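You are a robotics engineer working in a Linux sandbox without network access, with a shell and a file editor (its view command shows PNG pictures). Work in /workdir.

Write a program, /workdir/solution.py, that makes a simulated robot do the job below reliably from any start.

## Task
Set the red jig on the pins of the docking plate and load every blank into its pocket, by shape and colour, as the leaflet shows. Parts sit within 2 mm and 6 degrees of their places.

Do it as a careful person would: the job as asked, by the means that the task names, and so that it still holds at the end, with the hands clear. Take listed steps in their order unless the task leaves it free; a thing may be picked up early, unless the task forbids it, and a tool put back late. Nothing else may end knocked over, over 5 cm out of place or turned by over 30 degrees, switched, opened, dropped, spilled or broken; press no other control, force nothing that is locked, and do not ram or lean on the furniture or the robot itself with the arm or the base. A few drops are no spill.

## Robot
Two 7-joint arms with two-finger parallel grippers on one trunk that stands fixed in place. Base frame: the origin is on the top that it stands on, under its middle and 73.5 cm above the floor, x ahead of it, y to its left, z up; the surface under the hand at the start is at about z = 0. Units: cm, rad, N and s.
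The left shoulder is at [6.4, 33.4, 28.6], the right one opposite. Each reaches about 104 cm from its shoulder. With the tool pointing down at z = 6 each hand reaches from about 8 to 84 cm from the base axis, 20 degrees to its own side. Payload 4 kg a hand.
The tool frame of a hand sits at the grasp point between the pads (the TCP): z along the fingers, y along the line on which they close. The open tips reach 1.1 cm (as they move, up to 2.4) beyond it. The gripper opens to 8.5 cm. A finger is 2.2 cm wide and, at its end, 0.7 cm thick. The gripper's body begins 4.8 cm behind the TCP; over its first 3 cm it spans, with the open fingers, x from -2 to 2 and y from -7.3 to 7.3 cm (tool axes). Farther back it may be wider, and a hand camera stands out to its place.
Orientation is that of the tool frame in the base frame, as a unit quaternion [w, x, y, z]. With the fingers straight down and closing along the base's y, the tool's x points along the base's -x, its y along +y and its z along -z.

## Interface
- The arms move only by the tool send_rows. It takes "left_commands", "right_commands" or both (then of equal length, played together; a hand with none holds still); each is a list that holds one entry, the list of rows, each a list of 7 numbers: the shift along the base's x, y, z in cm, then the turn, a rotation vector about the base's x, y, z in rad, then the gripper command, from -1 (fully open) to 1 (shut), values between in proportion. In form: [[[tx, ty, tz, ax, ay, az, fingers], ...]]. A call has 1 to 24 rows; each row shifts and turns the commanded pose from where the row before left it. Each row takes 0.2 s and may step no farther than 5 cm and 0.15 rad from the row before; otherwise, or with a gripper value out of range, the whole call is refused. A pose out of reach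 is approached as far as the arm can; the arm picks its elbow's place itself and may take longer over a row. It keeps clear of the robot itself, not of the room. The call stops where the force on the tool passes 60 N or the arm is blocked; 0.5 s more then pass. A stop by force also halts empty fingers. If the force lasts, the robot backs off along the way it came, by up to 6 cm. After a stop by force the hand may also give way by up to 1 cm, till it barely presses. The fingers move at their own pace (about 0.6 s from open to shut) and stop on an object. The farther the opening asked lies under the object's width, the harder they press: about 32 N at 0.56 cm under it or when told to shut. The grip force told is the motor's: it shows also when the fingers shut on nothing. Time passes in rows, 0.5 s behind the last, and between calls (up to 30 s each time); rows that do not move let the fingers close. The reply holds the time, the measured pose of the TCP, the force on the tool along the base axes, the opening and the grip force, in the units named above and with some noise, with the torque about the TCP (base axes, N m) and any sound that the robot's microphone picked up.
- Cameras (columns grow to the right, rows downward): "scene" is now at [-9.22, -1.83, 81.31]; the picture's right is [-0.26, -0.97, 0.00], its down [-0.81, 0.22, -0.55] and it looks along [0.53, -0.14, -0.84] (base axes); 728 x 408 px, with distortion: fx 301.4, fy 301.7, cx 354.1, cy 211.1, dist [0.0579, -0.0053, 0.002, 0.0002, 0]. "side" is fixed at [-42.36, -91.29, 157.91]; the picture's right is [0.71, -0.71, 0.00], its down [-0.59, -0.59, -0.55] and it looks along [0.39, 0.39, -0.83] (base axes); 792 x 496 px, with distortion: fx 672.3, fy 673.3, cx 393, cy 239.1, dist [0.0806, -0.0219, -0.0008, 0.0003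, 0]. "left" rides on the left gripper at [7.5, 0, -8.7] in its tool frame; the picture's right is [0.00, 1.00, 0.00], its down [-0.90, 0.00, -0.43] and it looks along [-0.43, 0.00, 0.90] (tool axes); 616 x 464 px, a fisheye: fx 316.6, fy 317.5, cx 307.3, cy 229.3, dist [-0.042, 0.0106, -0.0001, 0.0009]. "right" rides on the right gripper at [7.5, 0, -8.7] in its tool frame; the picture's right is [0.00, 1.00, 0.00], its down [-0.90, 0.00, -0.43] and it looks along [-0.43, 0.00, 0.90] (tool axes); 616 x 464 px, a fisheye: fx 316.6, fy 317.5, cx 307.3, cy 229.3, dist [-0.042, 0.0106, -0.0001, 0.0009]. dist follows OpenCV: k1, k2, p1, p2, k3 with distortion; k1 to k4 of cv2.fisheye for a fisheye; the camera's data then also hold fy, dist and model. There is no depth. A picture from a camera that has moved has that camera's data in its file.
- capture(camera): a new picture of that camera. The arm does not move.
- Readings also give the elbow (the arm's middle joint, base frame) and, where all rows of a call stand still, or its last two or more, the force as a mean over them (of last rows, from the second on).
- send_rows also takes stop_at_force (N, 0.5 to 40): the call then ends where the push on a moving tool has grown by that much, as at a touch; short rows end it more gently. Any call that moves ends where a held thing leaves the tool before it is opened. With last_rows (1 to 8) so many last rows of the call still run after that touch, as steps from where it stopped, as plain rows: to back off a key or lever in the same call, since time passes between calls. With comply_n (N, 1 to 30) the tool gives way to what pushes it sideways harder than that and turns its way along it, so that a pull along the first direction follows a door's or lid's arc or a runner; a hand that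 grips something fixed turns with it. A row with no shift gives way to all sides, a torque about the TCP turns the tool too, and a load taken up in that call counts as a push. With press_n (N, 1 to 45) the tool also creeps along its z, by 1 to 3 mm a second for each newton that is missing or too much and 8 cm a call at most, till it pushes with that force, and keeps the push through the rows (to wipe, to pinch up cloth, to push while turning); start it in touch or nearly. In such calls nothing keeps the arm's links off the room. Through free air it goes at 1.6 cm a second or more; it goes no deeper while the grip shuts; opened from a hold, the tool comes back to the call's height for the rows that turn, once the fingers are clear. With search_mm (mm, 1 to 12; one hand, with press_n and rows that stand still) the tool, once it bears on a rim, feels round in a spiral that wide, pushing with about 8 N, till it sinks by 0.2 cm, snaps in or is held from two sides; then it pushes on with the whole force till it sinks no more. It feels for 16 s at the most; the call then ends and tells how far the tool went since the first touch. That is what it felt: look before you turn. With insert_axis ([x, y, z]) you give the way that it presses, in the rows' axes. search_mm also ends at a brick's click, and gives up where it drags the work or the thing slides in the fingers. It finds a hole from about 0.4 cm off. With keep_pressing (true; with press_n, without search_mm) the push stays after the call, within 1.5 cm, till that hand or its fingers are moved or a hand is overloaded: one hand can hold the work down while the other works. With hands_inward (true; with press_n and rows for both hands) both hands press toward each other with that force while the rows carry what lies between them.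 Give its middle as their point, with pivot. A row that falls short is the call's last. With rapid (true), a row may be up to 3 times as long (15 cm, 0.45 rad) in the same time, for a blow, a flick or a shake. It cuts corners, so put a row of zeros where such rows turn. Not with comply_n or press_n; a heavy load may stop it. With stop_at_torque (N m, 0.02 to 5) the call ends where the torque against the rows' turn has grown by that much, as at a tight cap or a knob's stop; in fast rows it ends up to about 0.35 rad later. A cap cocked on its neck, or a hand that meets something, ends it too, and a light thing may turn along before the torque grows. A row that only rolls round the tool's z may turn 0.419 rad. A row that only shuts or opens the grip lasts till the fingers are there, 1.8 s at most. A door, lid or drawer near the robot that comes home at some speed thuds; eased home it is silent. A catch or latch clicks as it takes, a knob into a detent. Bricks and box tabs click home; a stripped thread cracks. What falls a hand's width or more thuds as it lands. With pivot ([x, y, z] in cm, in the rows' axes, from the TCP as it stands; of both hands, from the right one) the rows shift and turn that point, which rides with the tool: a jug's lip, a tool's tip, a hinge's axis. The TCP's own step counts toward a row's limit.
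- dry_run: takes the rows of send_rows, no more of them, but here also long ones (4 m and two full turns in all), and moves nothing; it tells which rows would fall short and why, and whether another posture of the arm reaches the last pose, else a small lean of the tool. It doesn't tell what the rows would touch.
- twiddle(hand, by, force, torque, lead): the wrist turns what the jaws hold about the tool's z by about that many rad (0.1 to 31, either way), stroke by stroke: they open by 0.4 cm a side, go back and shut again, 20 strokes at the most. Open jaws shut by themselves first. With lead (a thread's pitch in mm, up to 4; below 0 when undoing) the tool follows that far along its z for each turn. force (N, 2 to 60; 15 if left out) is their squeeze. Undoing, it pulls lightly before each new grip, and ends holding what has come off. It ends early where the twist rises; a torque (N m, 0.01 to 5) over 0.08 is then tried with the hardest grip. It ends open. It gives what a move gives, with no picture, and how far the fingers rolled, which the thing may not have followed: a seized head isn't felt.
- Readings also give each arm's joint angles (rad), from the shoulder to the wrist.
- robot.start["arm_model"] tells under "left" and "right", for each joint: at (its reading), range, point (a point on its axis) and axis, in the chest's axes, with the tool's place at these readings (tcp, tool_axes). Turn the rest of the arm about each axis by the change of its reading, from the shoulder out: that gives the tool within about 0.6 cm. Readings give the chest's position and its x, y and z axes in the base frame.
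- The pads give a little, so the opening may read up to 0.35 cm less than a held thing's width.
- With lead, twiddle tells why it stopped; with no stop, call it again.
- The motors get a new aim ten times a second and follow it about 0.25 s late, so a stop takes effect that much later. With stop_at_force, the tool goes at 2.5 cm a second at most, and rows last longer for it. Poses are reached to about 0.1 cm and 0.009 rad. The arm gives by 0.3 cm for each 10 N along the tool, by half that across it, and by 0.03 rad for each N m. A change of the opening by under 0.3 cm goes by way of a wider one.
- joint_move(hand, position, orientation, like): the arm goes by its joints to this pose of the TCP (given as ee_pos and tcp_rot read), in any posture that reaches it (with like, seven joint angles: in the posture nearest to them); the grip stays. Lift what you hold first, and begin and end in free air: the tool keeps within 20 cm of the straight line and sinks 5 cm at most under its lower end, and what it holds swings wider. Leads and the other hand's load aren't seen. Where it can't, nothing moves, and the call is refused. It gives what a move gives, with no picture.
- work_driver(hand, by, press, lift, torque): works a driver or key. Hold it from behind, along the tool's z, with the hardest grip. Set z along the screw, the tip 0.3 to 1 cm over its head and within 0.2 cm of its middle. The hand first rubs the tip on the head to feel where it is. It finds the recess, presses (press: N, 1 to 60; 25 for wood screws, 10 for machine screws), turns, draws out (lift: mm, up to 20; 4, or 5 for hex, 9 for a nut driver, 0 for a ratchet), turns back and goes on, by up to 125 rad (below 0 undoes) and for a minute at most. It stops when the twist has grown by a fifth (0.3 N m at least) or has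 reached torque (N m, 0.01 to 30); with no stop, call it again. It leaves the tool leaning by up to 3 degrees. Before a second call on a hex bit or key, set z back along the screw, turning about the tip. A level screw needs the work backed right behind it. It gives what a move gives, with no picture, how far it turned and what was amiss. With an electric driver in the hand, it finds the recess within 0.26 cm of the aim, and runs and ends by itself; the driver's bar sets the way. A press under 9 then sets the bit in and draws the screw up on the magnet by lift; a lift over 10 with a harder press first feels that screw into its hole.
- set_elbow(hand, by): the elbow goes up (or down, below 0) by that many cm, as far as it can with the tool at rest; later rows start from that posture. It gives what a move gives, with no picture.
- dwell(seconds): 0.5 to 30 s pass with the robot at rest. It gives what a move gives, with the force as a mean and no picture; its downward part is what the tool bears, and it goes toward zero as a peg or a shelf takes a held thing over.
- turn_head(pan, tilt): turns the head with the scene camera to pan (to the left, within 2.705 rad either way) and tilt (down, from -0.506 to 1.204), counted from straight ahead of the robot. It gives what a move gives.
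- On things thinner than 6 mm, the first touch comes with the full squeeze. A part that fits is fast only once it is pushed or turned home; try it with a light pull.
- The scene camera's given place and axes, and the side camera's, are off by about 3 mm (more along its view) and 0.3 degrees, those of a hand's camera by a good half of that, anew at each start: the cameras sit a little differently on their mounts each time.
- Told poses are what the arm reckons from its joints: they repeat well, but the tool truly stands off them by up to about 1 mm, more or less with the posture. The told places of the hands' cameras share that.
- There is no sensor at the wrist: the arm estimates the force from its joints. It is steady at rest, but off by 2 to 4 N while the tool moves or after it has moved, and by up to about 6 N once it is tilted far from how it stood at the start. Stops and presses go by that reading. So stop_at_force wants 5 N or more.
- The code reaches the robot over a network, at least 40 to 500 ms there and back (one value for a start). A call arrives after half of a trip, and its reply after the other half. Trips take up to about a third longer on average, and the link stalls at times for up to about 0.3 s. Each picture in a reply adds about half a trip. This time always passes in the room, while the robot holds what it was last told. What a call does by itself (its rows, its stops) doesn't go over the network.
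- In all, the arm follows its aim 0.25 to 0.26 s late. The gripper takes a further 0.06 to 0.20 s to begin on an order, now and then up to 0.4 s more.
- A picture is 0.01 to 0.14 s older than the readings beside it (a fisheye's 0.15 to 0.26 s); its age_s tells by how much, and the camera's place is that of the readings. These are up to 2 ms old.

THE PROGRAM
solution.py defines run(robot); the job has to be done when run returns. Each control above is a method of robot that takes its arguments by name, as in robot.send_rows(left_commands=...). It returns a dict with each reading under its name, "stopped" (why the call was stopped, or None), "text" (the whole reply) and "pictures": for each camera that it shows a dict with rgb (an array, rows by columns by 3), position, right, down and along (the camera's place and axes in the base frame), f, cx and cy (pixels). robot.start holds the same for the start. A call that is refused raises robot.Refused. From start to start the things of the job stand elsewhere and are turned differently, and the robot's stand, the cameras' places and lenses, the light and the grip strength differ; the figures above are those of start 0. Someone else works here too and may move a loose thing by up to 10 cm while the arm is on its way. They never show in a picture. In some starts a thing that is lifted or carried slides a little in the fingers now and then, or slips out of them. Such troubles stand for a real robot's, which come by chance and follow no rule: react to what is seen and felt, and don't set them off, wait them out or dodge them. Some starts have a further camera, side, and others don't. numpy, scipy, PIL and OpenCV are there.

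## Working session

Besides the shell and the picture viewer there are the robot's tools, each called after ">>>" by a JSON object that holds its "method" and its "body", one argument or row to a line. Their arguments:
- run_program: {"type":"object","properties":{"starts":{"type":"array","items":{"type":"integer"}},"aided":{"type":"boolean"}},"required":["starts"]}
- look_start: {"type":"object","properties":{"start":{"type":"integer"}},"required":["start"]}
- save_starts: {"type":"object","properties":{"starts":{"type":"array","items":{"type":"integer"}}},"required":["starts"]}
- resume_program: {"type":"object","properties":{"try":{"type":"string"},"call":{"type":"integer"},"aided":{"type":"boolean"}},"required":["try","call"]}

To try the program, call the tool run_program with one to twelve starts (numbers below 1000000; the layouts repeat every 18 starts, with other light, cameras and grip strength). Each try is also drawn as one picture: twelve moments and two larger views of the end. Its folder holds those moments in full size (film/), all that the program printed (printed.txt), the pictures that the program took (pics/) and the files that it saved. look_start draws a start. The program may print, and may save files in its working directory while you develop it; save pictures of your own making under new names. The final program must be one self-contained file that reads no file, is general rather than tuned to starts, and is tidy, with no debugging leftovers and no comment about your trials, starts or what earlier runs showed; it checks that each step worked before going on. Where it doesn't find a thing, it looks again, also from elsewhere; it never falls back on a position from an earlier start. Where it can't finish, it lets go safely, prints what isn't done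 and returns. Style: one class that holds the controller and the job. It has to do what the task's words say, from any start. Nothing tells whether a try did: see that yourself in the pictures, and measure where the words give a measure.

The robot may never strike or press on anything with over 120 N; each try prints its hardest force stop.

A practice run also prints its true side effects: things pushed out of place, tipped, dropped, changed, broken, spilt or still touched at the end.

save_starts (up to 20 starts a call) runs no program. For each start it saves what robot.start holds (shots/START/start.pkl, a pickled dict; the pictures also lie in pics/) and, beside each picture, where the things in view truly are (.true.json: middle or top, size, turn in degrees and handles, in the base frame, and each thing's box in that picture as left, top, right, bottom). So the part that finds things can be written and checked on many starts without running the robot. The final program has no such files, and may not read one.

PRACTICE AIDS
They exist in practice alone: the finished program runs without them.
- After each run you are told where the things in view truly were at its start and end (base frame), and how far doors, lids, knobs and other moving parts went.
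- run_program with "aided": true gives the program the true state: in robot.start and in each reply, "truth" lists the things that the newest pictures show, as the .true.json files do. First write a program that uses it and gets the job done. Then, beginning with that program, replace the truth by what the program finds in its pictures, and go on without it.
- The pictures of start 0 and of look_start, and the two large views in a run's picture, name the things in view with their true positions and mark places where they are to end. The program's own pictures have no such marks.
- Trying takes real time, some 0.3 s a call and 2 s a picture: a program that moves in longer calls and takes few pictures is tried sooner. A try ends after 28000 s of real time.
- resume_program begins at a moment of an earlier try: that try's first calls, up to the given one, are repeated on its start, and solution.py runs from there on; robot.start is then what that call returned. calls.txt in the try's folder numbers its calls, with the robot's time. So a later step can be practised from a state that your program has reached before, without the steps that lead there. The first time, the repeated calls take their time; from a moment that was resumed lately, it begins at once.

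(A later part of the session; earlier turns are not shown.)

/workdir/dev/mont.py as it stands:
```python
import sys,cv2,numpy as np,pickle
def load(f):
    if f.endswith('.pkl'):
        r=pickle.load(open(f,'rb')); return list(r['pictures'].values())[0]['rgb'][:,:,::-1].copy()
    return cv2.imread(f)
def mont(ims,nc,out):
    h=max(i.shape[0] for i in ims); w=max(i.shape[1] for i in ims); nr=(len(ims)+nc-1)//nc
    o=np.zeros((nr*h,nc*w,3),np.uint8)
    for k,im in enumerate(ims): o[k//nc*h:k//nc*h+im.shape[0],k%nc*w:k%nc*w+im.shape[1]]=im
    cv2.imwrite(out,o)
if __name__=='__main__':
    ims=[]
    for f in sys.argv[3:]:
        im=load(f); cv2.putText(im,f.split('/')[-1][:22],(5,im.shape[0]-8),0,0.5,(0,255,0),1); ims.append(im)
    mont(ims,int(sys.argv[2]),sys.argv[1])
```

```bash
cd /workdir && cat dev/z_dev.py; cat dev/lib.py
```

```text
# ======== development wrapper (never in the final program)
import pickle as _pk, time as _tm, sys as _sys, traceback as _tb
np.set_printoptions(precision=2, suppress=True, linewidth=220)
_LIMIT = 1500
_fits = []
_fit_edges = fit_edges
def fit_edges(views, edges, pose, *a, **k):
    r = _fit_edges(views, edges, pose, *a, **k); r.first = pose; _fits.append(r); del _fits[:-3]; return r
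class _Proxy:
    def __init__(s, robot):
        s.r = robot; s.Refused = robot.Refused; s.n = 0; s.job = None; s.truth = robot.start.get('truth'); s.caps = []; s.t0 = _tm.time(); s.dry = 0
        s.start = {k: v for k, v in robot.start.items() if k != 'truth'}
    def __getattr__(s, name):
        f = getattr(s.r, name)
        def call(**k):
            if _tm.time() - s.t0 > _LIMIT: raise SystemExit('out of real time')
            r = f(**k); s.n += 1; j = s.job; h = j.hand
            st = [fr.name for fr in _tb.extract_stack()[:-1] if fr.name not in ('run', 'call', '<module>', 'wrapped', '<listcomp>')][-5:]
            if r.get('truth') is not None and name == 'capture': s.truth = r['truth']
            if name == 'capture':
                s.caps.append(dict(n=s.n, cam=k['camera'], stack=st, truth=r.get('truth'), pose=j.pose(), width=j.width(), mount=j.mounts.get(h), plate=j.plate, leaflet=j.leaflet,
                                   jig=j.jig and j.jig.pose.copy(), seated={i: (b.kind, b.pose) for i, b in j.seated.items()}, loose=[(b.kind, b.pose) for b in j.loose],
                                   load=j.load and (j.load.kind, j.load_pose()), astray=j.astray and (j.astray.kind, j.astray.pose), pic={a: b for a, b in r['pictures'][k['camera']].items() if a != 'rgb'}))
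                cv2.imwrite('c%04d.png' % s.n, np.asarray(r['pictures'][k['camera']]['rgb'])[:, :, ::-1]); _pk.dump(s.caps, open('caps.pkl', 'wb'))
                print(f'  [{s.n}] capture', k['camera'], '/'.join(st))
            elif name == 'dry_run':
                if 'fall short' in r['text']: print(f'  [{s.n}] dry', r['text'][:150])
            else:
                j0 = j.readings; j.readings = r; p = j.pose(); j.readings = j0
                rows = k.get(h + '_commands', [[]])[0]
                print(f'  [{s.n}] t{r["time_s"]:.0f}/{_tm.time()-s.t0:.0f} {"/".join(st[-4:])} {name if name != "send_rows" else ""}', h[0], len(rows), np.array2string(p, precision=3), 'w', r[h + '_grip_width'], 'F', r[h + '_contact_force'], 'q', np.array2string(np.array(r[h + '_joint angles']), precision=1), (r['stopped'] or '')[:200], r['text'].split('\n')[0][:200] if 'search_mm' in k else '')
            return {a: b for a, b in r.items() if a != 'truth'}
        return call
def _true(px, kind, pose):
    T = [t for t in (px.truth or []) if t['name'].startswith('red jig' if kind == 'jig' else kind) and ('blank' in t['name'] or kind == 'jig')]
    if not T: return ''
    t = min(T, key=lambda t: np.hypot(*(np.array(t['centre'][:2]) - pose[:2])))
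    c = placed([(0, 0, 0.7 if kind == 'jig' else -0.7)], pose)[0]
    return f"TRUE-est {np.array(t['centre']) - c} yaw {np.degrees(wrap(np.radians(t['yaw']) - pose[3], 2 * PI / SHAPES[kind].repeats)):.1f} tilt {t['tilt']}"
def run(robot):
    px = _Proxy(robot); job = JigLoader(px); px.job = job
    def hook(name, after):
        f = getattr(job, name)
        def wrapped(*a, **k):
            r = None
            try:
                r = f(*a, **k); return r
            finally:
                try: after(r, *a)
                except Exception as e: print('   hook error', name, repr(e))
        setattr(job, name, wrapped)
    hook('find_fixtures', lambda r: print('FIXTURES', job.plate, job.leaflet))
    hook('calibrate', lambda r: print('CALIB', job.hand, np.array2string(job.mounts[job.hand], precision=4), np.array2string(job.jig.pose, precision=3), _true(px, 'jig', job.jig.pose)))
    hook('measure_plate', lambda r: print('PLATE', np.array2string(job.plate, precision=3), job.leaflet))
    hook('note_blanks', lambda r, *v: print('MAP', ' '.join(f'{b.kind}({b.pose[0]:.0f},{b.pose[1]:.0f}){b.score:.2f}' for b in job.loose)))
    hook('choose', lambda r, *a: print('PLAN', r and (r.kind, r.hand, round(float(r.cost), 1), r.width, r.pick, r.place, _true(px, r.kind, r.thing.pose))))
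    def aim(r, i):
        if i is None: print('AIM jig', np.array2string(job.load.hold, precision=3), _true(px, 'jig', job.load_pose()))
        else:
            jig, fit = _fits[-2:]; pose = fit.first
            print('AIM', i, job.load.kind, 'jig', np.array2string((jig.pose - job.jig.pose)[:4], precision=3), jig.count, '%.2f' % jig.share, 'blank', np.array2string(combined(inverse(pose), fit.pose)[:4], precision=3), fit.count, '%.2f' % fit.share, _true(px, job.load.kind, pose))
    hook('aim', aim)
    hook('lower', lambda r, p, o: print('LOWER %.2f' % r, (job.pose() - p)[:2]))
    hook('sits_in_pocket', lambda r, i, v: print('SEAT', i, POCKETS[i][0], r, '%.2f %d' % (_fits[-1].share, _fits[-1].count), _fits[-1].pose - _fits[-1].first, _true(px, POCKETS[i][0], job.target_of(i))))
    hook('find_astray', lambda r: print('ASTRAY', [(b.kind, b.pose, round(b.score, 2), _true(px, b.kind, b.pose)) for b in job.loose if b.pixel == 0], job.jig.pose))
    try: job.run()
    except BaseException: _tb.print_exc(file=_sys.stdout)
    print('REAL %.0f s, calls %d' % (_tm.time() - px.t0, px.n))
import sys,pickle,glob,json,time
sys.path.insert(0,'/workdir/dev')
from mont import mont
from cam import shot
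_src=''.join(open(f).read() for f in sorted(glob.glob('/workdir/src/[a-y]_*.py')))
exec(compile(_src,'core','exec'))
np.set_printoptions(precision=2,suppress=True,linewidth=200)
def draw(im,view,pts,col,k=1):
    for u in project(view,pts):
        if np.all(np.abs(u)<5000): cv2.circle(im,tuple(((u+.5)*k).astype(int).tolist()),1 if k>1 else 0,col,-1)
def bgr(view,k=1):
    return cv2.resize(np.clip(view.rgb,0,255).astype(np.uint8)[:,:,::-1].copy(),None,fx=k,fy=k,interpolation=cv2.INTER_CUBIC)
def caps(run):
    C=pickle.load(open(f'/workdir/runs/{run}/caps.pkl','rb'))
    for c in C: c['run']=run
    return {c['n']:c for c in C}
def view_of(c,mask=True):
    v=make_view(dict(c['pic'],rgb=cv2.imread(f"/workdir/runs/{c['run']}/c{c['n']:04d}.png")[:,:,::-1]))
    if c['cam']=='scene': return v
    if c['mount'] is not None: v=remounted(v,c['mount'])
    sections=finger_sections(c['width'])
    parts=[placed(np.vstack(pair)*[1,side,1],c['pose']) for pair in zip(sections,sections[1:]) for side in (1,-1)]
    return without(v,parts,5) if mask else v
```

```bash
cd /workdir && for s in 5 16 9; do echo "=== $s"; grep -E "Trying again|Giving|Stopping|ASTRAY|dry |search|Not done|docked|seem" runs/009_start$s/printed.txt | cut -c1-220 | head -50; done
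```

```text
=== 5
Trying again: the grip on the white piece missed.
Trying again: the beech piece doesn't seem to sit right.
ASTRAY [] [35.93  5.98  1.8   4.71  0.    0.  ]
The jig is docked and loaded.
=== 16
  [100] dry right hand would fall short: row 5, 6 (row 5: joint 5, 7 at its end (1 is at the shoulder); short by 3.1 cm and 0.279 rad; another posture of the arm 
  [101] dry right hand would fall short: row 5, 6 (row 5: joint 5, 7 at its end (1 is at the shoulder); short by 3.8 cm and 0.279 rad; another posture of the arm 
  [102] dry right hand would fall short: row 5, 6 (row 5: joint 5, 7 at its end (1 is at the shoulder); short by 8.9 cm and 0.803 rad; another posture of the arm 
  [103] dry right hand would fall short: row 5, 6 (row 5: joint 5, 7 at its end (1 is at the shoulder); short by 10.0 cm and 0.785 rad; another posture of the arm
  [108] dry right hand would fall short: row 2, 3 (row 2: joint 5, 7 at its end (1 is at the shoulder); short by 17.7 cm and 0.122 rad; another posture of the arm
  [109] dry right hand would fall short: row 2, 3, 4 (row 2: joint 5, 7 at its end (1 is at the shoulder); short by 14.2 cm and 0.0 rad; another posture of the ar
  [110] dry right hand would fall short: row 2, 3 (row 2: joint 5, 7 at its end (1 is at the shoulder); short by 22.9 cm and 0.262 rad; another posture of the arm
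  [111] dry right hand would fall short: row 2, 3, 4 (row 2: joint 5, 7 at its end (1 is at the shoulder); short by 14.2 cm and 0.0 rad; another posture of the ar
  [130] dry right hand would fall short: row 3, 4, 5, 6, 7, 8, 9, 10, 11 (row 3: joint 5, 7 at its end (1 is at the shoulder); short by 7.1 cm and 0.419 rad; anot
  [131] dry right hand would fall short: row 8, 9, 10 (row 8: joint 5, 7 at its end (1 is at the shoulder); short by 8.3 cm and 0.436 rad; another posture of the 
  [132] dry right hand would fall short: row 8, 9, 10 (row 8: joint 5, 7 at its end (1 is at the shoulder); short by 8.8 cm and 0.384 rad; another posture of the 
  [133] dry right hand would fall short: row 8, 9, 10 (row 8: joint 5, 7 at its end (1 is at the shoulder); short by 8.8 cm and 0.367 rad; another posture of the 
  [134] dry right hand would fall short: row 3, 4, 5, 6, 7, 8, 9, 10, 11 (row 3: joint 5, 7 at its end (1 is at the shoulder); short by 16.4 cm and 1.484 rad; ano
  [135] dry right hand would fall short: row 3, 4, 5, 6, 7, 8, 9, 10, 11 (row 3: joint 5, 7 at its end (1 is at the shoulder); short by 7.1 cm and 0.419 rad; anot
  [136] dry right hand would fall short: row 8, 9, 10 (row 8: joint 5, 7 at its end (1 is at the shoulder); short by 8.3 cm and 0.436 rad; another posture of the 
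  [137] dry right hand would fall short: row 8, 9, 10, 11 (row 8: joint 5, 7 at its end (1 is at the shoulder); short by 24.6 cm and 0.0 rad; another posture of t
  [138] dry right hand would fall short: row 3, 4, 5, 6, 7, 8, 9, 10 (row 3: joint 5, 7 at its end (1 is at the shoulder); short by 7.0 cm and 0.419 rad; another 
  [139] dry right hand would fall short: row 7, 8, 9 (row 7: joint 5, 7 at its end (1 is at the shoulder); short by 13.0 cm and 0.524 rad; another posture of the 
  [140] dry right hand would fall short: row 8, 9, 10 (row 8: joint 5, 7 at its end (1 is at the shoulder); short by 8.8 cm and 0.384 rad; another posture of the 
  [144] dry right hand would fall short: row 8, 9, 10 (row 8: joint 5, 7 at its end (1 is at the shoulder); short by 8.2 cm and 0.436 rad; another posture of the 
  [145] dry right hand would fall short: row 7, 8, 9 (row 7: joint 5, 7 at its end (1 is at the shoulder); short by 13.0 cm and 0.524 rad; another posture of the 
  [172] dry right hand would fall short: row 3, 4, 5, 6, 7, 8, 9, 10 (row 3: joint 5, 7 at its end (1 is at the shoulder); short by 4.4 cm and 1.012 rad; another 
  [173] dry right hand would fall short: row 8, 9, 10 (row 8: joint 5, 7 at its end (1 is at the shoulder); short by 4.7 cm and 0.279 rad; another posture of the 
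  [174] dry right hand would fall short: row 3, 4, 5, 6, 7, 8, 9, 10 (row 3: joint 5, 7 at its end (1 is at the shoulder); short by 4.4 cm and 1.012 rad; another 
  [179] dry right hand would fall short: row 8, 9, 10 (row 8: joint 5, 7 at its end (1 is at the shoulder); short by 4.7 cm and 0.279 rad; another posture of the 
  [229] dry right hand would fall short: row 3, 4, 5, 6, 7, 8, 9, 10 (row 3: joint 5, 7 at its end (1 is at the shoulder); short by 2.2 cm and 0.192 rad; another 
  [230] dry right hand would fall short: row 3, 4, 5, 6, 7 (row 3: joint 5, 7 at its end (1 is at the shoulder); short by 2.2 cm and 0.192 rad; another posture of
  [243] dry right hand would fall short: row 4, 5 (row 4: joint 5, 7 at its end (1 is at the shoulder); short by 4.4 cm and 0.035 rad; another posture of the arm 
  [244] dry right hand would fall short: row 5, 6, 7, 8 (row 5: joint 5, 7 at its end (1 is at the shoulder); short by 3.3 cm and 0.035 rad; another posture of th
  [245] dry right hand would fall short: row 3, 4, 5, 8, 9 (row 3: joint 5, 7 at its end (1 is at the shoulder); short by 0.4 cm and 0.052 rad; another posture of
  [246] dry right hand would fall short: row 3, 4, 5, 6, 7, 8, 9 (row 3: joint 5, 7 at its end (1 is at the shoulder); short by 0.4 cm and 0.052 rad; another post
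  [247] dry right hand would fall short: row 2, 3, 4, 5, 6 (row 2: joint 5, 7 at its end (1 is at the shoulder); short by 0.2 cm and 0.052 rad; another posture of
  [248] dry right hand would fall short: row 3, 4, 5, 6, 7, 8, 9 (row 3: joint 5, 7 at its end (1 is at the shoulder); short by 0.9 cm and 0.07 rad; another postu
  [249] dry right hand would fall short: row 5, 6, 7, 8 (row 5: joint 5, 7 at its end (1 is at the shoulder); short by 3.3 cm and 0.017 rad; another posture of th
  [250] dry right hand would fall short: row 3, 4, 5, 6, 7, 8, 9 (row 3: joint 5, 7 at its end (1 is at the shoulder); short by 0.9 cm and 0.07 rad; another postu
  [251] dry right hand would fall short: row 3, 4, 5, 6, 7, 8, 9, 10, 11 (row 3: joint 5, 7 at its end (1 is at the shoulder); short by 10.0 cm and 0.89 rad; anot
  [252] dry right hand would fall short: row 2, 3, 4, 5, 6, 7 (row 2: joint 5, 7 at its end (1 is at the shoulder); short by 0.3 cm and 0.07 rad; another posture 
  [256] dry right hand would fall short: row 5, 6, 7, 8, 9 (row 5: joint 5, 7 at its end (1 is at the shoulder); short by 1.2 cm and 0.017 rad; another posture of
The jig is docked and loaded.
=== 9
  [156] dry right hand would fall short: row 2, 3 (row 2: joint 1 at its end (1 is at the shoulder); short by 15.7 cm and 0.017 rad; another posture of the arm re
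  [157] dry right hand would fall short: row 2 (row 2: joint 1 at its end (1 is at the shoulder); short by 15.7 cm and 0.017 rad; another posture of the arm reach
  [158] dry right hand would fall short: row 2 (row 2: joint 1 at its end (1 is at the shoulder); short by 15.7 cm and 0.017 rad; another posture of the arm reach
  [159] dry right hand would fall short: row 2 (row 2: joint 1 at its end (1 is at the shoulder); short by 15.7 cm and 0.017 rad; another posture of the arm reach
  [160] dry right hand would fall short: row 2 (row 2: joint 1 at its end (1 is at the shoulder); short by 15.7 cm and 0.017 rad; another posture of the arm reach
  [161] dry right hand would fall short: row 2, 3 (row 2: joint 1 at its end (1 is at the shoulder); short by 15.8 cm and 0.0 rad; another posture of the arm reac
  [162] dry right hand would fall short: row 2, 3 (row 2: joint 1 at its end (1 is at the shoulder); short by 15.7 cm and 0.017 rad; another posture of the arm re
  [163] dry right hand would fall short: row 2 (row 2: joint 1 at its end (1 is at the shoulder); short by 29.4 cm and 1.169 rad; another posture of the arm reach
  [164] dry right hand would fall short: row 2, 3 (row 2: joint 1 at its end (1 is at the shoulder); short by 15.7 cm and 0.017 rad; another posture of the arm re
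Trying again: the yellow piece slipped out of the fingers.
ASTRAY [('yellow', array([ 27.94, -58.54,   1.4 ,  -0.12,   0.  ,   0.  ]), np.float64(0.81), 'TRUE-est [-0.14 -0.06  0.  ] yaw -0.4 tilt 0')] [ 26.06 -23.94   1.8    4.71   0.     0.  ]
  [253] dry right hand would fall short: row 3, 4 (row 3: joint 1 at its end (1 is at the shoulder); short by 16.6 cm and 0.367 rad; another posture of the arm re
  [254] dry right hand would fall short: row 2, 3, 4 (row 2: joint 1, 4 at its end (1 is at the shoulder); short by 11.3 cm and 0.0 rad; another posture of the ar
  [255] dry right hand would fall short: row 2, 3, 4 (row 2: joint 1, 4 at its end (1 is at the shoulder); short by 22.3 cm and 0.0 rad; another posture of the ar
  [256] dry right hand would fall short: row 2, 3 (row 2: joint 1, 4 at its end (1 is at the shoulder); short by 21.8 cm and 0.0 rad; another posture of the arm r
  [257] dry right hand would fall short: row 2, 3, 4 (row 2: joint 1, 4 at its end (1 is at the shoulder); short by 11.3 cm and 0.0 rad; another posture of the ar
  [258] dry right hand would fall short: row 2, 3, 4 (row 2: joint 1, 4 at its end (1 is at the shoulder); short by 22.3 cm and 0.0 rad; another posture of the ar
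  [259] dry right hand would fall short: row 2 (row 2: joint 1, 4 at its end (1 is at the shoulder); short by 26.7 cm and 0.803 rad; another posture of the arm re
  [260] dry right hand would fall short: row 2, 3, 4 (row 2: joint 1, 4 at its end (1 is at the shoulder); short by 22.3 cm and 0.0 rad; another posture of the ar
  [261] dry right hand would fall short: row 3 (row 3: joint 1 at its end (1 is at the shoulder); short by 18.7 cm and 0.489 rad; another posture of the arm reach
  [262] dry right hand would fall short: row 2, 3, 4 (row 2: joint 1, 4 at its end (1 is at the shoulder); short by 12.1 cm and 0.0 rad; another posture of the ar
  [267] dry right hand would fall short: row 2, 3 (row 2: joint 1 at its end (1 is at the shoulder); short by 28.1 cm and 0.0 rad; another posture of the arm reac
  [268] dry right hand would fall short: row 2, 3 (row 2: joint 1 at its end (1 is at the shoulder); short by 13.3 cm and 0.122 rad; another posture of the arm re
  [269] dry right hand would fall short: row 2, 3 (row 2: joint 1 at its end (1 is at the shoulder); short by 20.6 cm and 0.175 rad; another posture of the arm re
  [270] dry right hand would fall short: row 2, 3 (row 2: joint 1 at its end (1 is at the shoulder); short by 28.1 cm and 0.0 rad; another posture of the arm reac
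  [271] dry right hand would fall short: row 2, 3 (row 2: joint 1 at its end (1 is at the shoulder); short by 28.1 cm and 0.0 rad; another posture of the arm reac
  [272] dry right hand would fall short: row 2, 3 (row 2: joint 1 at its end (1 is at the shoulder); short by 27.9 cm and 0.0 rad; another posture of the arm reac
  [273] dry right hand would fall short: row 2, 3 (row 2: joint 1 at its end (1 is at the shoulder); short by 20.8 cm and 0.332 rad; another posture of the arm re
  [274] dry right hand would fall short: row 2, 3 (row 2: joint 1 at its end (1 is at the shoulder); short by 28.1 cm and 0.0 rad; another posture of the arm reac
  [275] dry right hand would fall short: row 2, 3 (row 2: joint 1 at its end (1 is at the shoulder); short by 29.1 cm and 0.0 rad; another posture of the arm reac
  [276] dry right hand would fall short: row 2, 3 (row 2: joint 1 at its end (1 is at the shoulder); short by 14.0 cm and 0.0 rad; another posture of the arm reac
  [277] dry right hand would fall short: row 2, 3 (row 2: joint 1 at its end (1 is at the shoulder); short by 20.8 cm and 0.524 rad; another posture of the arm re
  [278] dry right hand would fall short: row 2, 3 (row 2: joint 1 at its end (1 is at the shoulder); short by 28.4 cm and 0.524 rad; another posture of the arm re
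  [279] dry right hand would fall short: row 2, 3 (row 2: joint 1 at its end (1 is at the shoulder); short by 28.8 cm and 0.0 rad; another posture of the arm reac
  [280] dry right hand would fall short: row 2, 3 (row 2: joint 1 at its end (1 is at the shoulder); short by 13.6 cm and 0.0 rad; another posture of the arm reac
  [281] dry right hand would fall short: row 2, 3 (row 2: joint 1 at its end (1 is at the shoulder); short by 39.4 cm and 0.157 rad; another posture of the arm re
  [282] dry right hand would fall short: row 2, 3, 4 (row 2: joint 1 at its end (1 is at the shoulder); short by 27.2 cm and 0.0 rad; another posture of the arm r
  [292] dry right hand would fall short: row 2, 3 (row 2: joint 1 at its end (1 is at the shoulder); short by 21.8 cm and 0.0 rad; another posture of the arm reac
  [293] dry right hand would fall short: row 2, 3 (row 2: joint 1 at its end (1 is at the shoulder); short by 21.8 cm and 0.0 rad; another posture of the arm reac
  [294] dry right hand would fall short: row 2, 3 (row 2: joint 1 at its end (1 is at the shoulder); short by 21.2 cm and 0.0 rad; another posture of the arm reac
  [295] dry right hand would fall short: row 2, 3 (row 2: joint 1 at its end (1 is at the shoulder); short by 21.2 cm and 0.0 rad; another posture of the arm reac
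  [296] dry right hand would fall short: row 2, 3 (row 2: joint 1 at its end (1 is at the shoulder); short by 22.1 cm and 0.0 rad; another posture of the arm reac
  [297] dry right hand would fall short: row 2, 3 (row 2: joint 1 at its end (1 is at the shoulder); short by 22.1 cm and 0.0 rad; another posture of the arm reac
  [303] dry right hand would fall short: row 2, 3, 4, 5, 6 (row 2: joint 1 at its end (1 is at the shoulder); short by 7.5 cm and 0.436 rad; another posture of th
  [305] dry right hand would fall short: row 2, 3, 4, 5, 6 (row 2: joint 1 at its end (1 is at the shoulder); short by 7.5 cm and 0.436 rad; another posture of th
  [312] dry right hand would fall short: row 2, 3, 4, 5 (row 2: joint 1, 4 at its end (1 is at the shoulder); short by 11.5 cm and 0.454 rad; another posture of t
  [314] dry right hand would fall short: row 2, 3, 4, 5, 6 (row 2: joint 1 at its end (1 is at the shoulder); short by 7.6 cm and 0.436 rad; another posture of th
  [316] dry right hand would fall short: row 2, 3, 4, 5, 6 (row 2: joint 1 at its end (1 is at the shoulder); short by 7.6 cm and 0.436 rad; another posture of th
  [324] dry right hand would fall short: row 2, 3, 4, 5, 6 (row 2: joint 1 at its end (1 is at the shoulder); short by 7.6 cm and 0.436 rad; another posture of th
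  [326] dry right hand would fall short: row 2, 3, 4, 5, 6 (row 2: joint 1 at its end (1 is at the shoulder); short by 7.6 cm and 0.436 rad; another posture of th
```

```bash
cd /workdir && grep -vE "dry " runs/009_start9/printed.txt | cut -c1-230 | awk '/\[14[0-9]\]/{f=1} f' | sed -n 1,130p
```

```text
  [141] t260/481 travel/follow/move/send  r 9 [ -0.111 -68.027  18.96    1.389  -0.      0.003] w 4.0 F [0.9, -0.5, 0.2] q [-1.2  0.3  0.7  2.  -0.2  1.   0.2]  
  [142] capture right _run_code/bring/take/survey/capture
MAP beech(22,-72)0.86 black(14,-64)0.85 gold(20,-55)0.80 black(13,-58)0.76 gold(7,-53)0.73 beech(16,-42)0.90 blue(34,-44)0.85 black(3,-66)0.59 beech(40,-41)0.88 blue(31,-45)0.59 gold(12,-27)0.90
PLAN None
  [144] t267/492 travel/follow/move/send  r 24 [-15.009 -34.06   18.235  -0.981  -0.001  -0.352] w 4.0 F [-0.5, -0.8, 0.7] q [-2.3  0.3  1.4  2.2 -0.4  1.3 -0.2]  
  [145] t269/494 travel/follow/move/send  r 7 [ -3.561 -18.578  17.853  -0.978   0.004  -0.349] w 4.0 F [-0.9, -1.0, 0.1] q [-3.   0.3  1.4  2.2 -0.2  1.2  0.4]  
  [146] capture right _run_code/bring/take/survey/capture
MAP gold(12,-28)0.78 beech(22,-72)0.86 black(14,-64)0.85 gold(20,-55)0.80 black(13,-58)0.76 gold(7,-53)0.73 beech(16,-42)0.90 blue(34,-44)0.85 black(3,-66)0.59 beech(40,-41)0.88 blue(31,-45)0.59
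PLAN None
  [147] t270/498 take/survey/travel/raise_elbow set_elbow r 0 [ -3.571 -18.588  17.853  -0.978   0.004  -0.349] w 4.0 F [-0.8, -1.1, 0.0] q [-3.   0.3  1.4  2.2 -0.2  1.2  0.4]  
  [148] t274/502 use/park/travel/raise_elbow set_elbow r 0 [ -3.571 -18.588  17.853  -0.978   0.004  -0.349] w 4.0 F [-0.7, -1.0, 0.1] q [-3.   0.3  1.4  2.2 -0.2  1.2  0.4]  
  [149] t276/506 use/park/travel/raise_elbow set_elbow r 0 [ -3.571 -18.588  17.853  -0.978   0.004  -0.349] w 4.0 F [-0.5, -1.0, 0.1] q [-3.   0.3  1.4  2.2 -0.2  1.2  0.4]  
  [151] t282/514 travel/follow/move/send  l 20 [22.029 -2.039 19.02   1.987  0.004 -0.002] w 2.52 F [-1.0, 1.2, -0.9] q [ 1.   0.3 -0.1  1.8  0.   1.  -0. ]  
  [152] capture left _run_code/bring/take/survey/capture
MAP gold(12,-28)0.78 beech(22,-72)0.86 black(14,-64)0.85 gold(20,-55)0.80 black(13,-58)0.76 gold(7,-53)0.73 beech(16,-42)0.90 blue(34,-44)0.85 black(3,-66)0.59 beech(40,-41)0.88 blue(31,-45)0.59
PLAN None
  [154] t287/524 travel/follow/move/send  l 20 [45.954 48.086 28.01   1.984 -0.005  0.004] w 2.52 F [-0.5, 0.1, 0.0] q [-0.1  0.3  0.4  1.5 -0.1  1.3  1.6]  
  [155] t288/526 take/survey/travel/raise_elbow set_elbow r 0 [ -3.571 -18.588  17.853  -0.978   0.004  -0.349] w 4.0 F [-0.3, -0.8, 0.8] q [-3.   0.3  1.4  2.2 -0.2  1.2  0.4]  
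  [165] t293/537 use/park/travel/raise_elbow set_elbow r 0 [ -3.571 -18.588  17.853  -0.978   0.004  -0.349] w 4.0 F [-0.4, -1.1, 0.6] q [-3.   0.3  1.4  2.2 -0.2  1.2  0.4]  
  [166] t295/541 use/park/travel/raise_elbow set_elbow r 0 [ -3.571 -18.588  17.853  -0.978   0.004  -0.349] w 4.0 F [-0.5, -1.1, 0.5] q [-3.   0.3  1.4  2.2 -0.2  1.2  0.4]  
  [168] t300/547 travel/follow/move/send  l 17 [44.11 -2.1  19.07  2.39  0.    0.  ] w 2.52 F [0.9, 0.9, 0.2] q [ 0.9  0.6  0.2  1.4 -0.1  1.2  0.1]  
  [169] capture left _run_code/bring/take/survey/capture
MAP gold(12,-28)0.78 beech(22,-72)0.86 black(14,-64)0.85 gold(20,-55)0.80 black(13,-58)0.76 gold(7,-53)0.73 beech(16,-42)0.90 blue(34,-44)0.85 black(3,-66)0.59 beech(40,-41)0.88 blue(31,-45)0.59
PLAN None
  [171] t305/558 travel/follow/move/send  l 17 [46.059 47.919 28.08   2.39   0.003 -0.003] w 2.52 F [-0.1, 0.2, 0.3] q [-0.   0.3  0.5  1.5 -0.1  1.3  1.3]  
  [172] t306/562 take/survey/travel/raise_elbow set_elbow r 0 [ -3.581 -18.598  17.853  -0.978   0.004  -0.349] w 4.0 F [-0.3, -1.0, 0.8] q [-3.   0.3  1.4  2.2 -0.2  1.2  0.4]  
  [174] t311/568 travel/follow/move/send  r 19 [-7.791 -7.192 16.525 -2.547 -0.004  0.513] w 4.0 F [-1.3, -0.2, -1.1] q [-2.7  1.   1.8  2.2 -0.6  1.1 -0.9]  
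  [175] capture right _run_code/bring/take/survey/capture
MAP gold(12,-28)0.78 beech(22,-72)0.86 black(14,-64)0.85 gold(20,-55)0.80 black(13,-58)0.76 gold(7,-53)0.73 beech(16,-42)0.90 blue(34,-44)0.85 black(3,-66)0.59 beech(40,-41)0.88 blue(31,-45)0.59
PLAN None
  [176] t315/575 take/survey/travel/raise_elbow set_elbow r 0 [-7.821 -7.182 16.525 -2.547 -0.004  0.513] w 4.0 F [0.1, 0.9, -0.4] q [-3.   0.4  0.9  2.2  0.3  0.9 -2. ]  
  [178] t324/591 travel/follow/move/send  l 14 [27.031 15.77  17.832  2.439  0.001 -0.348] w 2.52 F [-1.7, 2.3, 0.6] q [ 0.8  0.3  0.2  1.9 -0.   1.3  0.1]  
  [179] capture left _run_code/bring/take/survey/capture
MAP gold(12,-28)0.78 beech(22,-72)0.86 black(14,-64)0.85 gold(20,-55)0.80 black(13,-58)0.76 gold(7,-53)0.73 beech(16,-42)0.90 blue(34,-44)0.85 black(3,-66)0.59 beech(40,-41)0.88 blue(31,-45)0.59
PLAN None
  [181] t328/601 travel/follow/move/send  l 14 [45.989 48.031 27.97   2.431 -0.003 -0.003] w 2.52 F [-1.1, 0.5, 1.0] q [ 0.   0.3  0.5  1.5 -0.1  1.3  1.2]  
  [183] t337/617 travel/follow/move/send  l 12 [44.095 19.916 18.99   2.804  0.002 -0.002] w 2.52 F [-1.1, 0.7, 0.7] q [ 0.6  0.3  0.4  1.8 -0.1  1.   0.2]  
  [184] capture left _run_code/bring/take/survey/capture
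MAP gold(12,-28)0.78 beech(22,-72)0.86 black(14,-64)0.85 gold(20,-55)0.80 black(13,-58)0.76 gold(7,-53)0.73 beech(16,-42)0.90 blue(34,-44)0.85 black(3,-66)0.59 beech(40,-41)0.88 blue(31,-45)0.59
PLAN None
  [186] t341/624 travel/follow/move/send  l 12 [46.035 48.104 28.06   2.804 -0.002  0.002] w 2.52 F [-0.9, -0.9, 0.2] q [ 0.   0.3  0.6  1.5 -0.2  1.3  0.9]  
  [188] t353/645 travel/follow/move/send  l 24 [12.503 19.642 17.087  0.075 -0.002  0.497] w 2.52 F [-0.2, 0.7, -0.3] q [ 0.4  0.1 -0.1  2.3 -0.3  1.1  2.7]  
  [189] t355/647 travel/follow/move/send  l 3 [ 9.581 19.65  16.561 -0.048  0.002  0.526] w 2.52 F [0.0, -0.5, 0.6] q [ 0.4  0.1 -0.2  2.3 -0.3  1.1  2.7]  
  [190] capture left _run_code/bring/take/survey/capture
MAP gold(12,-28)0.78 beech(22,-72)0.86 black(14,-64)0.85 gold(20,-55)0.80 black(13,-58)0.76 gold(7,-53)0.73 beech(16,-42)0.90 blue(34,-44)0.85 black(3,-66)0.59 beech(40,-41)0.88 blue(31,-45)0.59
PLAN None
  [192] t360/655 travel/follow/move/send  l 18 [46.034 48.02  28.     1.129  0.002 -0.008] w 2.52 F [-0.6, 0.1, -0.4] q [-0.1  0.3  0.4  1.5 -0.1  1.3  2.5]  
  [194] t370/671 travel/follow/move/send  l 24 [ 22.635 -33.912  14.421   1.832  -0.001   0.321] w 2.52 F [-0.9, 0.2, 0.3] q [ 1.4  0.8  0.1  1.2 -0.1  0.8  0. ]  
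  [195] t372/673 travel/follow/move/send  l 4 [ 20.457 -41.412  13.195   1.897  -0.003   0.352] w 2.52 F [-0.6, 1.1, 0.9] q [ 1.5  0.9  0.2  0.9 -0.1  0.9 -0.1]  
  [196] capture left _run_code/bring/take/survey/capture
MAP beech(40,-41)0.88 black(14,-64)0.85 blue(34,-44)0.85 yellow(3,-66)0.83 gold(20,-55)0.80 black(13,-58)0.76 gold(7,-53)0.73 beech(16,-42)0.73 gold(12,-28)0.78 beech(22,-72)0.86
  [198] t379/687 travel/follow/move/send  l 24 [44.029 40.558 26.791  1.896  0.002  0.031] w 2.52 F [-0.1, 0.2, -0.2] q [ 0.2  0.2  0.6  1.7 -0.2  1.3  1.6]  
  [199] t380/691 travel/follow/move/send  l 4 [46.131 47.953 28.02   1.899  0.     0.003] w 2.52 F [-0.6, 0.4, 1.2] q [ 0.1  0.3  0.6  1.5 -0.2  1.3  1.8]  
PLAN ('yellow', 'right', 3.1, 2.8, array([  3.01, -66.07,   0.68,   0.63,   0.  ,   0.  ]), array([ 29.66, -21.05,   1.88,  -2.62,   0.  ,   0.  ]), 'TRUE-est [ 0.09 -0.13  0.  ] yaw -2.0 tilt 0')
  [201] t386/698 take/follow/move/send  r 24 [ -3.273 -58.753   6.546   0.229   0.002   0.07 ] w 4.0 F [0.1, 0.4, 0.6] q [-1.9  0.3 -0.1  2.4  0.2  0.4 -1.3]  
  [202] t388/700 take/follow/move/send  r 5 [  3.115 -66.09    5.11    0.626   0.004   0.005] w 4.0 F [-0.4, -0.4, -0.4] q [-1.9  0.5 -0.3  2.2  0.3  0.5 -1.1]  
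  [203] capture right _run_code/bring/take/observe/capture
MAP yellow(3,-66)0.64 beech(40,-41)0.88 black(14,-64)0.85 blue(34,-44)0.85 gold(20,-55)0.80 black(13,-58)0.76 gold(7,-53)0.73 beech(16,-42)0.73 gold(12,-28)0.78 beech(22,-72)0.86
PLAN ('yellow', 'right', -1.4, 2.8, array([  3.11, -66.12,   0.68,   0.56,   0.  ,   0.  ]), array([ 29.66, -21.05,   1.88,  -2.62,   0.  ,   0.  ]), 'TRUE-est [-0.01 -0.08 -0.  ] yaw 1.7 tilt 0')
  [205] t392/709 take/grip/move/send  r 11 [  3.156 -66.153   0.67    0.563  -0.002  -0.001] w 4.0 F [0.2, -0.2, 0.5] q [-1.8  0.6 -0.2  2.2  0.3  0.3 -1.2]  
  [206] t394/711 take/grip/set_fingers/send  r 2 [  3.156 -66.153   0.69    0.563  -0.002  -0.001] w 2.81 F [0.4, -0.3, 0.8] q [-1.8  0.6 -0.2  2.2  0.3  0.3 -1.2]  
  [207] t398/717 grip/follow/move/send  r 24 [ 30.292 -51.197   3.58    2.392   0.004  -0.   ] w 0.0 F [0.7, 0.0, 0.9] q [-1.1  0.6 -0.6  2.3  0.7  0.5 -0.8] stopped in row 19 (right hand): the held thing left the tool; the comman
Trying again: the yellow piece slipped out of the fingers.
  [208] t400/719 find_astray/rise/move/send  r 6 [ 30.342 -51.277   9.      2.39    0.004  -0.   ] w 0.0 F [0.1, -0.3, -0.2] q [-1.3  0.4 -0.8  2.2  0.5  0.7 -0.7]  
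  [209] t402/723 bring/find_astray/set_fingers/send  r 2 [ 30.342 -51.267   8.99    2.39    0.004  -0.   ] w 8.51 F [0.1, -0.3, -0.3] q [-1.3  0.5 -0.8  2.2  0.5  0.7 -0.7]  
  [210] t404/725 look_round/look_at/travel/raise_elbow set_elbow r 0 [ 30.342 -51.257   8.99    2.39    0.004  -0.   ] w 8.51 F [-0.9, -0.7, -0.6] q [-1.   0.4 -0.4  2.2  0.3  0.6 -0.4]  
  [212] t408/730 travel/follow/move/send  r 17 [ 30.353 -51.304  11.91    0.698   0.001  -0.003] w 8.51 F [-1.3, 0.5, -0.8] q [-0.6  0.2  0.   2.2 -0.   0.7 -1.8]  
  [213] capture right bring/find_astray/look_round/look_at/capture
  [215] t412/737 travel/follow/move/send  r 17 [ 30.393 -51.246  11.99    2.507   0.001   0.003] w 8.51 F [0.2, -0.1, 0.2] q [-0.9  0.3 -0.4  2.2  0.1  0.7 -0.2]  
  [216] capture right bring/find_astray/look_round/look_at/capture
  [218] t417/745 travel/follow/move/send  r 17 [ 30.326 -51.283  12.06   -1.987  -0.001  -0.002] w 8.51 F [0.1, 0.9, 0.2] q [-1.3  0.4 -0.8  2.2  0.4  0.8  1.4]  
  [219] capture right bring/find_astray/look_round/look_at/capture
MAP beech(40,-41)0.88 blue(34,-44)0.85 yellow(28,-59)0.81 gold(20,-55)0.80 gold(12,-28)0.78 beech(16,-42)0.73 black(14,-64)0.85 black(13,-58)0.76 gold(7,-53)0.73 beech(22,-72)0.86
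MAP beech(40,-41)0.88 beech(22,-72)0.86 black(14,-64)0.85 yellow(28,-59)0.81 gold(20,-55)0.80 blue(34,-44)0.79 black(13,-58)0.76 beech(16,-42)0.73 gold(12,-28)0.78 gold(7,-53)0.73
MAP beech(40,-41)0.88 yellow(28,-59)0.81 gold(20,-55)0.80 blue(34,-44)0.79 gold(7,-53)0.73 beech(16,-42)0.73 black(15,-63)0.57 beech(22,-72)0.86 black(13,-58)0.76 gold(12,-28)0.78
ASTRAY [('yellow', array([ 27.94, -58.54,   1.4 ,  -0.12,   0.  ,   0.  ]), np.float64(0.81), 'TRUE-est [-0.14 -0.06  0.  ] yaw -0.4 tilt 0')] [ 26.06 -23.94   1.8    4.71   0.     0.  ]
PLAN ('yellow', 'right', 1.3, 2.8, array([ 27.94, -58.54,   0.68,   3.03,   0.  ,   0.  ]), array([ 29.66, -21.05,   1.88,  -2.62,   0.  ,   0.  ]), 'TRUE-est [-0.14 -0.06  0.  ] yaw -0.4 tilt 0')
  [221] t423/756 take/follow/move/send  r 14 [ 27.92  -58.646   5.05    3.029  -0.002   0.004] w 4.03 F [-0.6, 0.3, -0.4] q [-1.1  0.5 -0.3  2.2  0.3  0.5  0.5]  
  [222] capture right _run_code/bring/take/observe/capture
MAP beech(22,-72)0.87 yellow(28,-59)0.81 blue(34,-44)0.79 white(35,-38)0.57 beech(40,-41)0.88 gold(20,-55)0.80 gold(7,-53)0.73 beech(16,-42)0.73 black(15,-63)0.57 black(13,-58)0.76 gold(12,-28)0.78
PLAN ('yellow', 'right', -1.5, 2.8, array([ 27.94, -58.54,   0.68,   3.03,   0.  ,   0.  ]), array([ 29.66, -21.05,   1.88,  -2.62,   0.  ,   0.  ]), 'TRUE-est [-0.14 -0.06  0.  ] yaw -0.4 tilt 0')
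  [224] t427/765 take/grip/move/send  r 11 [ 27.885 -58.549   0.68    3.023   0.004  -0.002] w 4.03 F [0.2, 0.3, 0.8] q [-1.   0.6 -0.2  2.2  0.4  0.4  0.4]  
  [225] t429/767 take/grip/set_fingers/send  r 2 [ 27.875 -58.539   0.68    3.023   0.004  -0.002] w 2.81 F [0.2, 0.5, 0.7] q [-1.   0.6 -0.2  2.2  0.4  0.4  0.4]  
  [226] t434/776 grip/follow/move/send  r 21 [ 29.645 -21.084   4.08   -2.62   -0.005   0.005] w 2.81 F [0.6, -0.5, 0.9] q [ 0.2  0.4 -0.3  2.4  0.4  0.3 -0.3]  
  [227] capture right _run_code/bring/put/aim/capture
AIM 5 yellow jig [-0.001 -0.007 -0.001  0.001] 180 0.97 blank [-0.04  -0.013  0.022 -0.001] 71 1.00 TRUE-est [-0.1  -0.05 -0.  ] yaw 0.1 tilt 1
  [228] t437/784 put/lower/move/send  r 11 [ 29.575 -21.121   1.91   -2.62   -0.001  -0.002] w 2.81 F [-0.4, 0.7, 1.6] q [ 0.3  0.5 -0.2  2.4  0.4  0.2 -0.4] stopped in row 11 (right hand): the force on the tool changed by as much
LOWER 0.05 [-0.04  0.  ]
  [229] t438/786 put/release/set_fingers/send  r 2 [ 29.561 -21.14    1.91   -2.62    0.003  -0.011] w 3.48 F [-0.4, 0.6, 0.5] q [ 0.3  0.5 -0.2  2.4  0.4  0.3 -0.4]  
  [230] t440/788 put/release/move/send  r 7 [ 29.585 -21.099   6.28   -2.62    0.004  -0.009] w 3.48 F [-1.0, 0.2, -0.3] q [ 0.2  0.4 -0.4  2.4  0.3  0.5 -0.3]  
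  [231] capture right _run_module_as_main/_run_code/bring/check_placed/capture
SEAT 5 yellow True 0.98 47 [-0.02 -0.02  0.   -0.    0.    0.  ] TRUE-est [-0.06 -0.15 -0.  ] yaw 0.0 tilt 0
PLAN None
  [233] t445/797 travel/follow/move/send  r 17 [ 21.896 -68.042  13.95   -2.192  -0.004   0.002] w 3.51 F [-1.0, 0.5, 0.2] q [-1.5  0.4 -0.4  1.9  0.2  0.9  1.9]  
  [234] capture right _run_code/bring/take/survey/capture
MAP beech(22,-72)0.87 gold(20,-55)0.80 black(13,-58)0.76 black(14,-64)0.75 gold(7,-53)0.73 blue(34,-44)0.79 white(35,-38)0.57 beech(40,-41)0.88 beech(16,-42)0.73 gold(12,-28)0.78
PLAN None
  [236] t449/806 travel/follow/move/send  r 12 [ 44.003 -45.971  13.97   -1.36   -0.003   0.   ] w 3.48 F [-0.4, 0.6, 0.0] q [-0.8  0.5 -0.7  1.9  0.4  0.9  1.7]  
  [237] capture right _run_code/bring/take/survey/capture
MAP beech(40,-41)0.88 gold(20,-55)0.80 blue(34,-44)0.79 black(14,-58)0.79 black(14,-64)0.78 beech(16,-42)0.73 beech(22,-72)0.87 gold(7,-53)0.73 white(35,-38)0.57 gold(12,-28)0.78
PLAN None
  [238] t452/812 take/survey/travel/raise_elbow set_elbow r 0 [ 43.983 -46.001  13.97   -1.358  -0.003   0.   ] w 3.51 F [-0.4, 0.5, 0.8] q [-0.4  0.4 -0.1  1.9  0.   0.9  2.1]  
  [240] t455/815 travel/follow/move/send  r 10 [ 43.88  -68.092  13.97   -1.786   0.008   0.001] w 3.48 F [0.0, -0.4, 0.4] q [-0.7  0.6  0.1  1.5 -0.1  1.   2.1]  
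  [241] capture right _run_code/bring/take/survey/capture
MAP beech(22,-72)0.87 gold(20,-55)0.80 black(14,-58)0.79 black(14,-64)0.78 beech(40,-41)0.88 blue(34,-44)0.79 beech(16,-42)0.73 gold(7,-53)0.73 white(35,-38)0.57 gold(12,-28)0.78
PLAN None
  [243] t460/825 travel/follow/move/send  r 18 [ -4.754 -46.185  13.165  -3.089  -0.001   0.352] w 3.51 F [1.8, -0.3, -0.1] q [-1.9  0.2  0.8  2.4 -0.3  1.   3. ]  
  [244] capture right _run_code/bring/take/survey/capture
MAP black(14,-64)0.90 black(13,-58)0.88 gold(7,-53)0.73 beech(16,-42)0.73 beech(22,-72)0.87 gold(20,-55)0.80 beech(40,-41)0.88 blue(34,-44)0.79 white(35,-38)0.57 gold(12,-28)0.78
PLAN None
  [246] t464/832 travel/follow/move/send  r 10 [ -0.076 -67.961  13.98   -2.804  -0.004  -0.001] w 3.51 F [-0.1, 1.2, 0.9] q [-1.3  0.3  0.5  2.  -0.2  0.8  2.3]  
  [247] capture right _run_code/bring/take/survey/capture
MAP gold(7,-53)0.73 black(14,-64)0.90 black(13,-58)0.88 beech(16,-42)0.73 beech(22,-72)0.87 gold(20,-55)0.80 beech(40,-41)0.88 blue(34,-44)0.79 white(35,-38)0.57 gold(12,-28)0.78
PLAN None
  [249] t471/843 travel/follow/move/send  r 24 [ -5.733 -31.426  12.348   0.731  -0.005  -0.452] w 3.51 F [-0.5, -0.2, -0.5] q [-1.8  0.4  1.3  2.5 -0.1  0.9  0.8]  
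  [250] t473/846 travel/follow/move/send  r 5 [ -6.498 -26.234  12.155   0.341   0.     -0.522] w 3.51 F [-0.4, 0.1, -0.3] q [-2.3  0.6  1.2  2.4 -0.2  1.   0.9]  
  [251] capture right _run_code/bring/take/survey/capture
MAP gold(7,-53)0.73 black(14,-64)0.90 black(13,-58)0.88 beech(16,-42)0.73 beech(22,-72)0.87 gold(20,-55)0.80 beech(40,-41)0.88 blue(34,-44)0.79 white(35,-38)0.57 gold(12,-28)0.78
PLAN None
  [252] t476/853 take/survey/travel/raise_elbow set_elbow r 0 [ -6.508 -26.234  12.155   0.341   0.     -0.522] w 3.51 F [-1.0, 0.1, -0.6] q [-2.8  0.3  0.5  2.3  0.1  1.   0.4]  
  [264] t481/865 travel/follow/move/send  r 20 [  4.957 -15.908  12.738  -0.498   0.     -0.221] w 3.51 F [-1.1, -0.6, -0.2] q [-3.1  0.3  1.6  2.5 -0.2  0.8  1.2]  
  [265] capture right _run_code/bring/take/survey/capture
MAP gold(7,-53)0.73 black(14,-64)0.90 black(13,-58)0.88 beech(16,-42)0.73 beech(22,-72)0.87 gold(20,-55)0.80 beech(40,-41)0.88 blue(34,-44)0.79 white(35,-38)0.57 gold(12,-28)0.78
PLAN None
  [266] t483/869 take/survey/travel/raise_elbow set_elbow r 0 [  4.947 -15.928  12.738  -0.498   0.     -0.221] w 3.51 F [-1.0, -0.5, 0.0] q [-3.1  0.3  1.6  2.5 -0.2  0.8  1.2]  
  [283] t486/878 use/park/travel/raise_elbow set_elbow r 0 [  4.947 -15.928  12.738  -0.498   0.     -0.221] w 3.51 F [-0.9, -0.6, 0.1] q [-3.1  0.3  1.6  2.5 -0.2  0.8  1.2]  
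  [284] t488/881 use/park/travel/raise_elbow set_elbow r 0 [  4.947 -15.928  12.738  -0.498   0.     -0.221] w 3.51 F [-0.9, -0.6, 0.1] q [-3.1  0.3  1.6  2.5 -0.2  0.8  1.2]  
  [286] t494/891 travel/follow/move/send  l 23 [44.037 -2.044 13.98  -1.797  0.002  0.003] w 2.52 F [-1.0, 2.1, 0.0] q [ 1.2  0.7  0.9  1.5 -0.6  1.2 -1.6]  
  [287] capture left _run_code/bring/take/survey/capture
MAP gold(7,-53)0.73 black(14,-64)0.90 black(13,-58)0.88 beech(16,-42)0.73 beech(22,-72)0.87 gold(20,-55)0.80 beech(40,-41)0.88 blue(34,-44)0.79 white(35,-38)0.57 gold(12,-28)0.78
```

```bash
cd /workdir && python - <<'E'
import pickle
s=pickle.load(open('shots/9/start.pkl','rb'))
for h in ('left','right'):
    m=s['arm_model'][h]
    print(h, {k:(v if k!='joints' else '') for k,v in m.items()})
    for j in m['joints']: print(j)
E
```

```text
left {'at': [0.62186, 0.78854, -0.1103, 0.66096, 0.07802, 1.69471, 2.45219], 'range': [[-3.05433, 3.05433], [-2.19911, 2.19911], [-3.05433, 3.05433], [0.03491, 2.53073], [-3.05433, 3.05433], [-2.04204, 2.04204], [-3.05433, 3.05433]], 'point': [[6.0, 33.0, -12.83], [6.31, 33.44, 0.0], [18.81, 25.26, 14.83], [30.54, 16.08, 29.71], [46.08, 2.43, 32.34], [54.17, -4.27, 33.65], [54.15, -4.3, 16.9]], 'axis': [[0.0, 0.0, -1.0], [0.5825, 0.8128, 0.0], [0.5766, -0.4132, 0.7049], [0.6421, 0.7627, -0.0781], [0.7653, -0.6316, 0.1236], [0.6366, 0.7712, -0.0008], [-0.0005, -0.0006, -1.0]], 'slides': [False, False, False, False, False, False, False], 'tcp': [54.15, -4.3, 2.7], 'tool_axes': [[-1.0, 0.0007, 0.0005], [0.0007, 1.0, -0.0006], [-0.0005, -0.0006, -1.0]]}Traceback (most recent call last):
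  File "<stdin>", line 6, in <module>
KeyError: 'joints'
```

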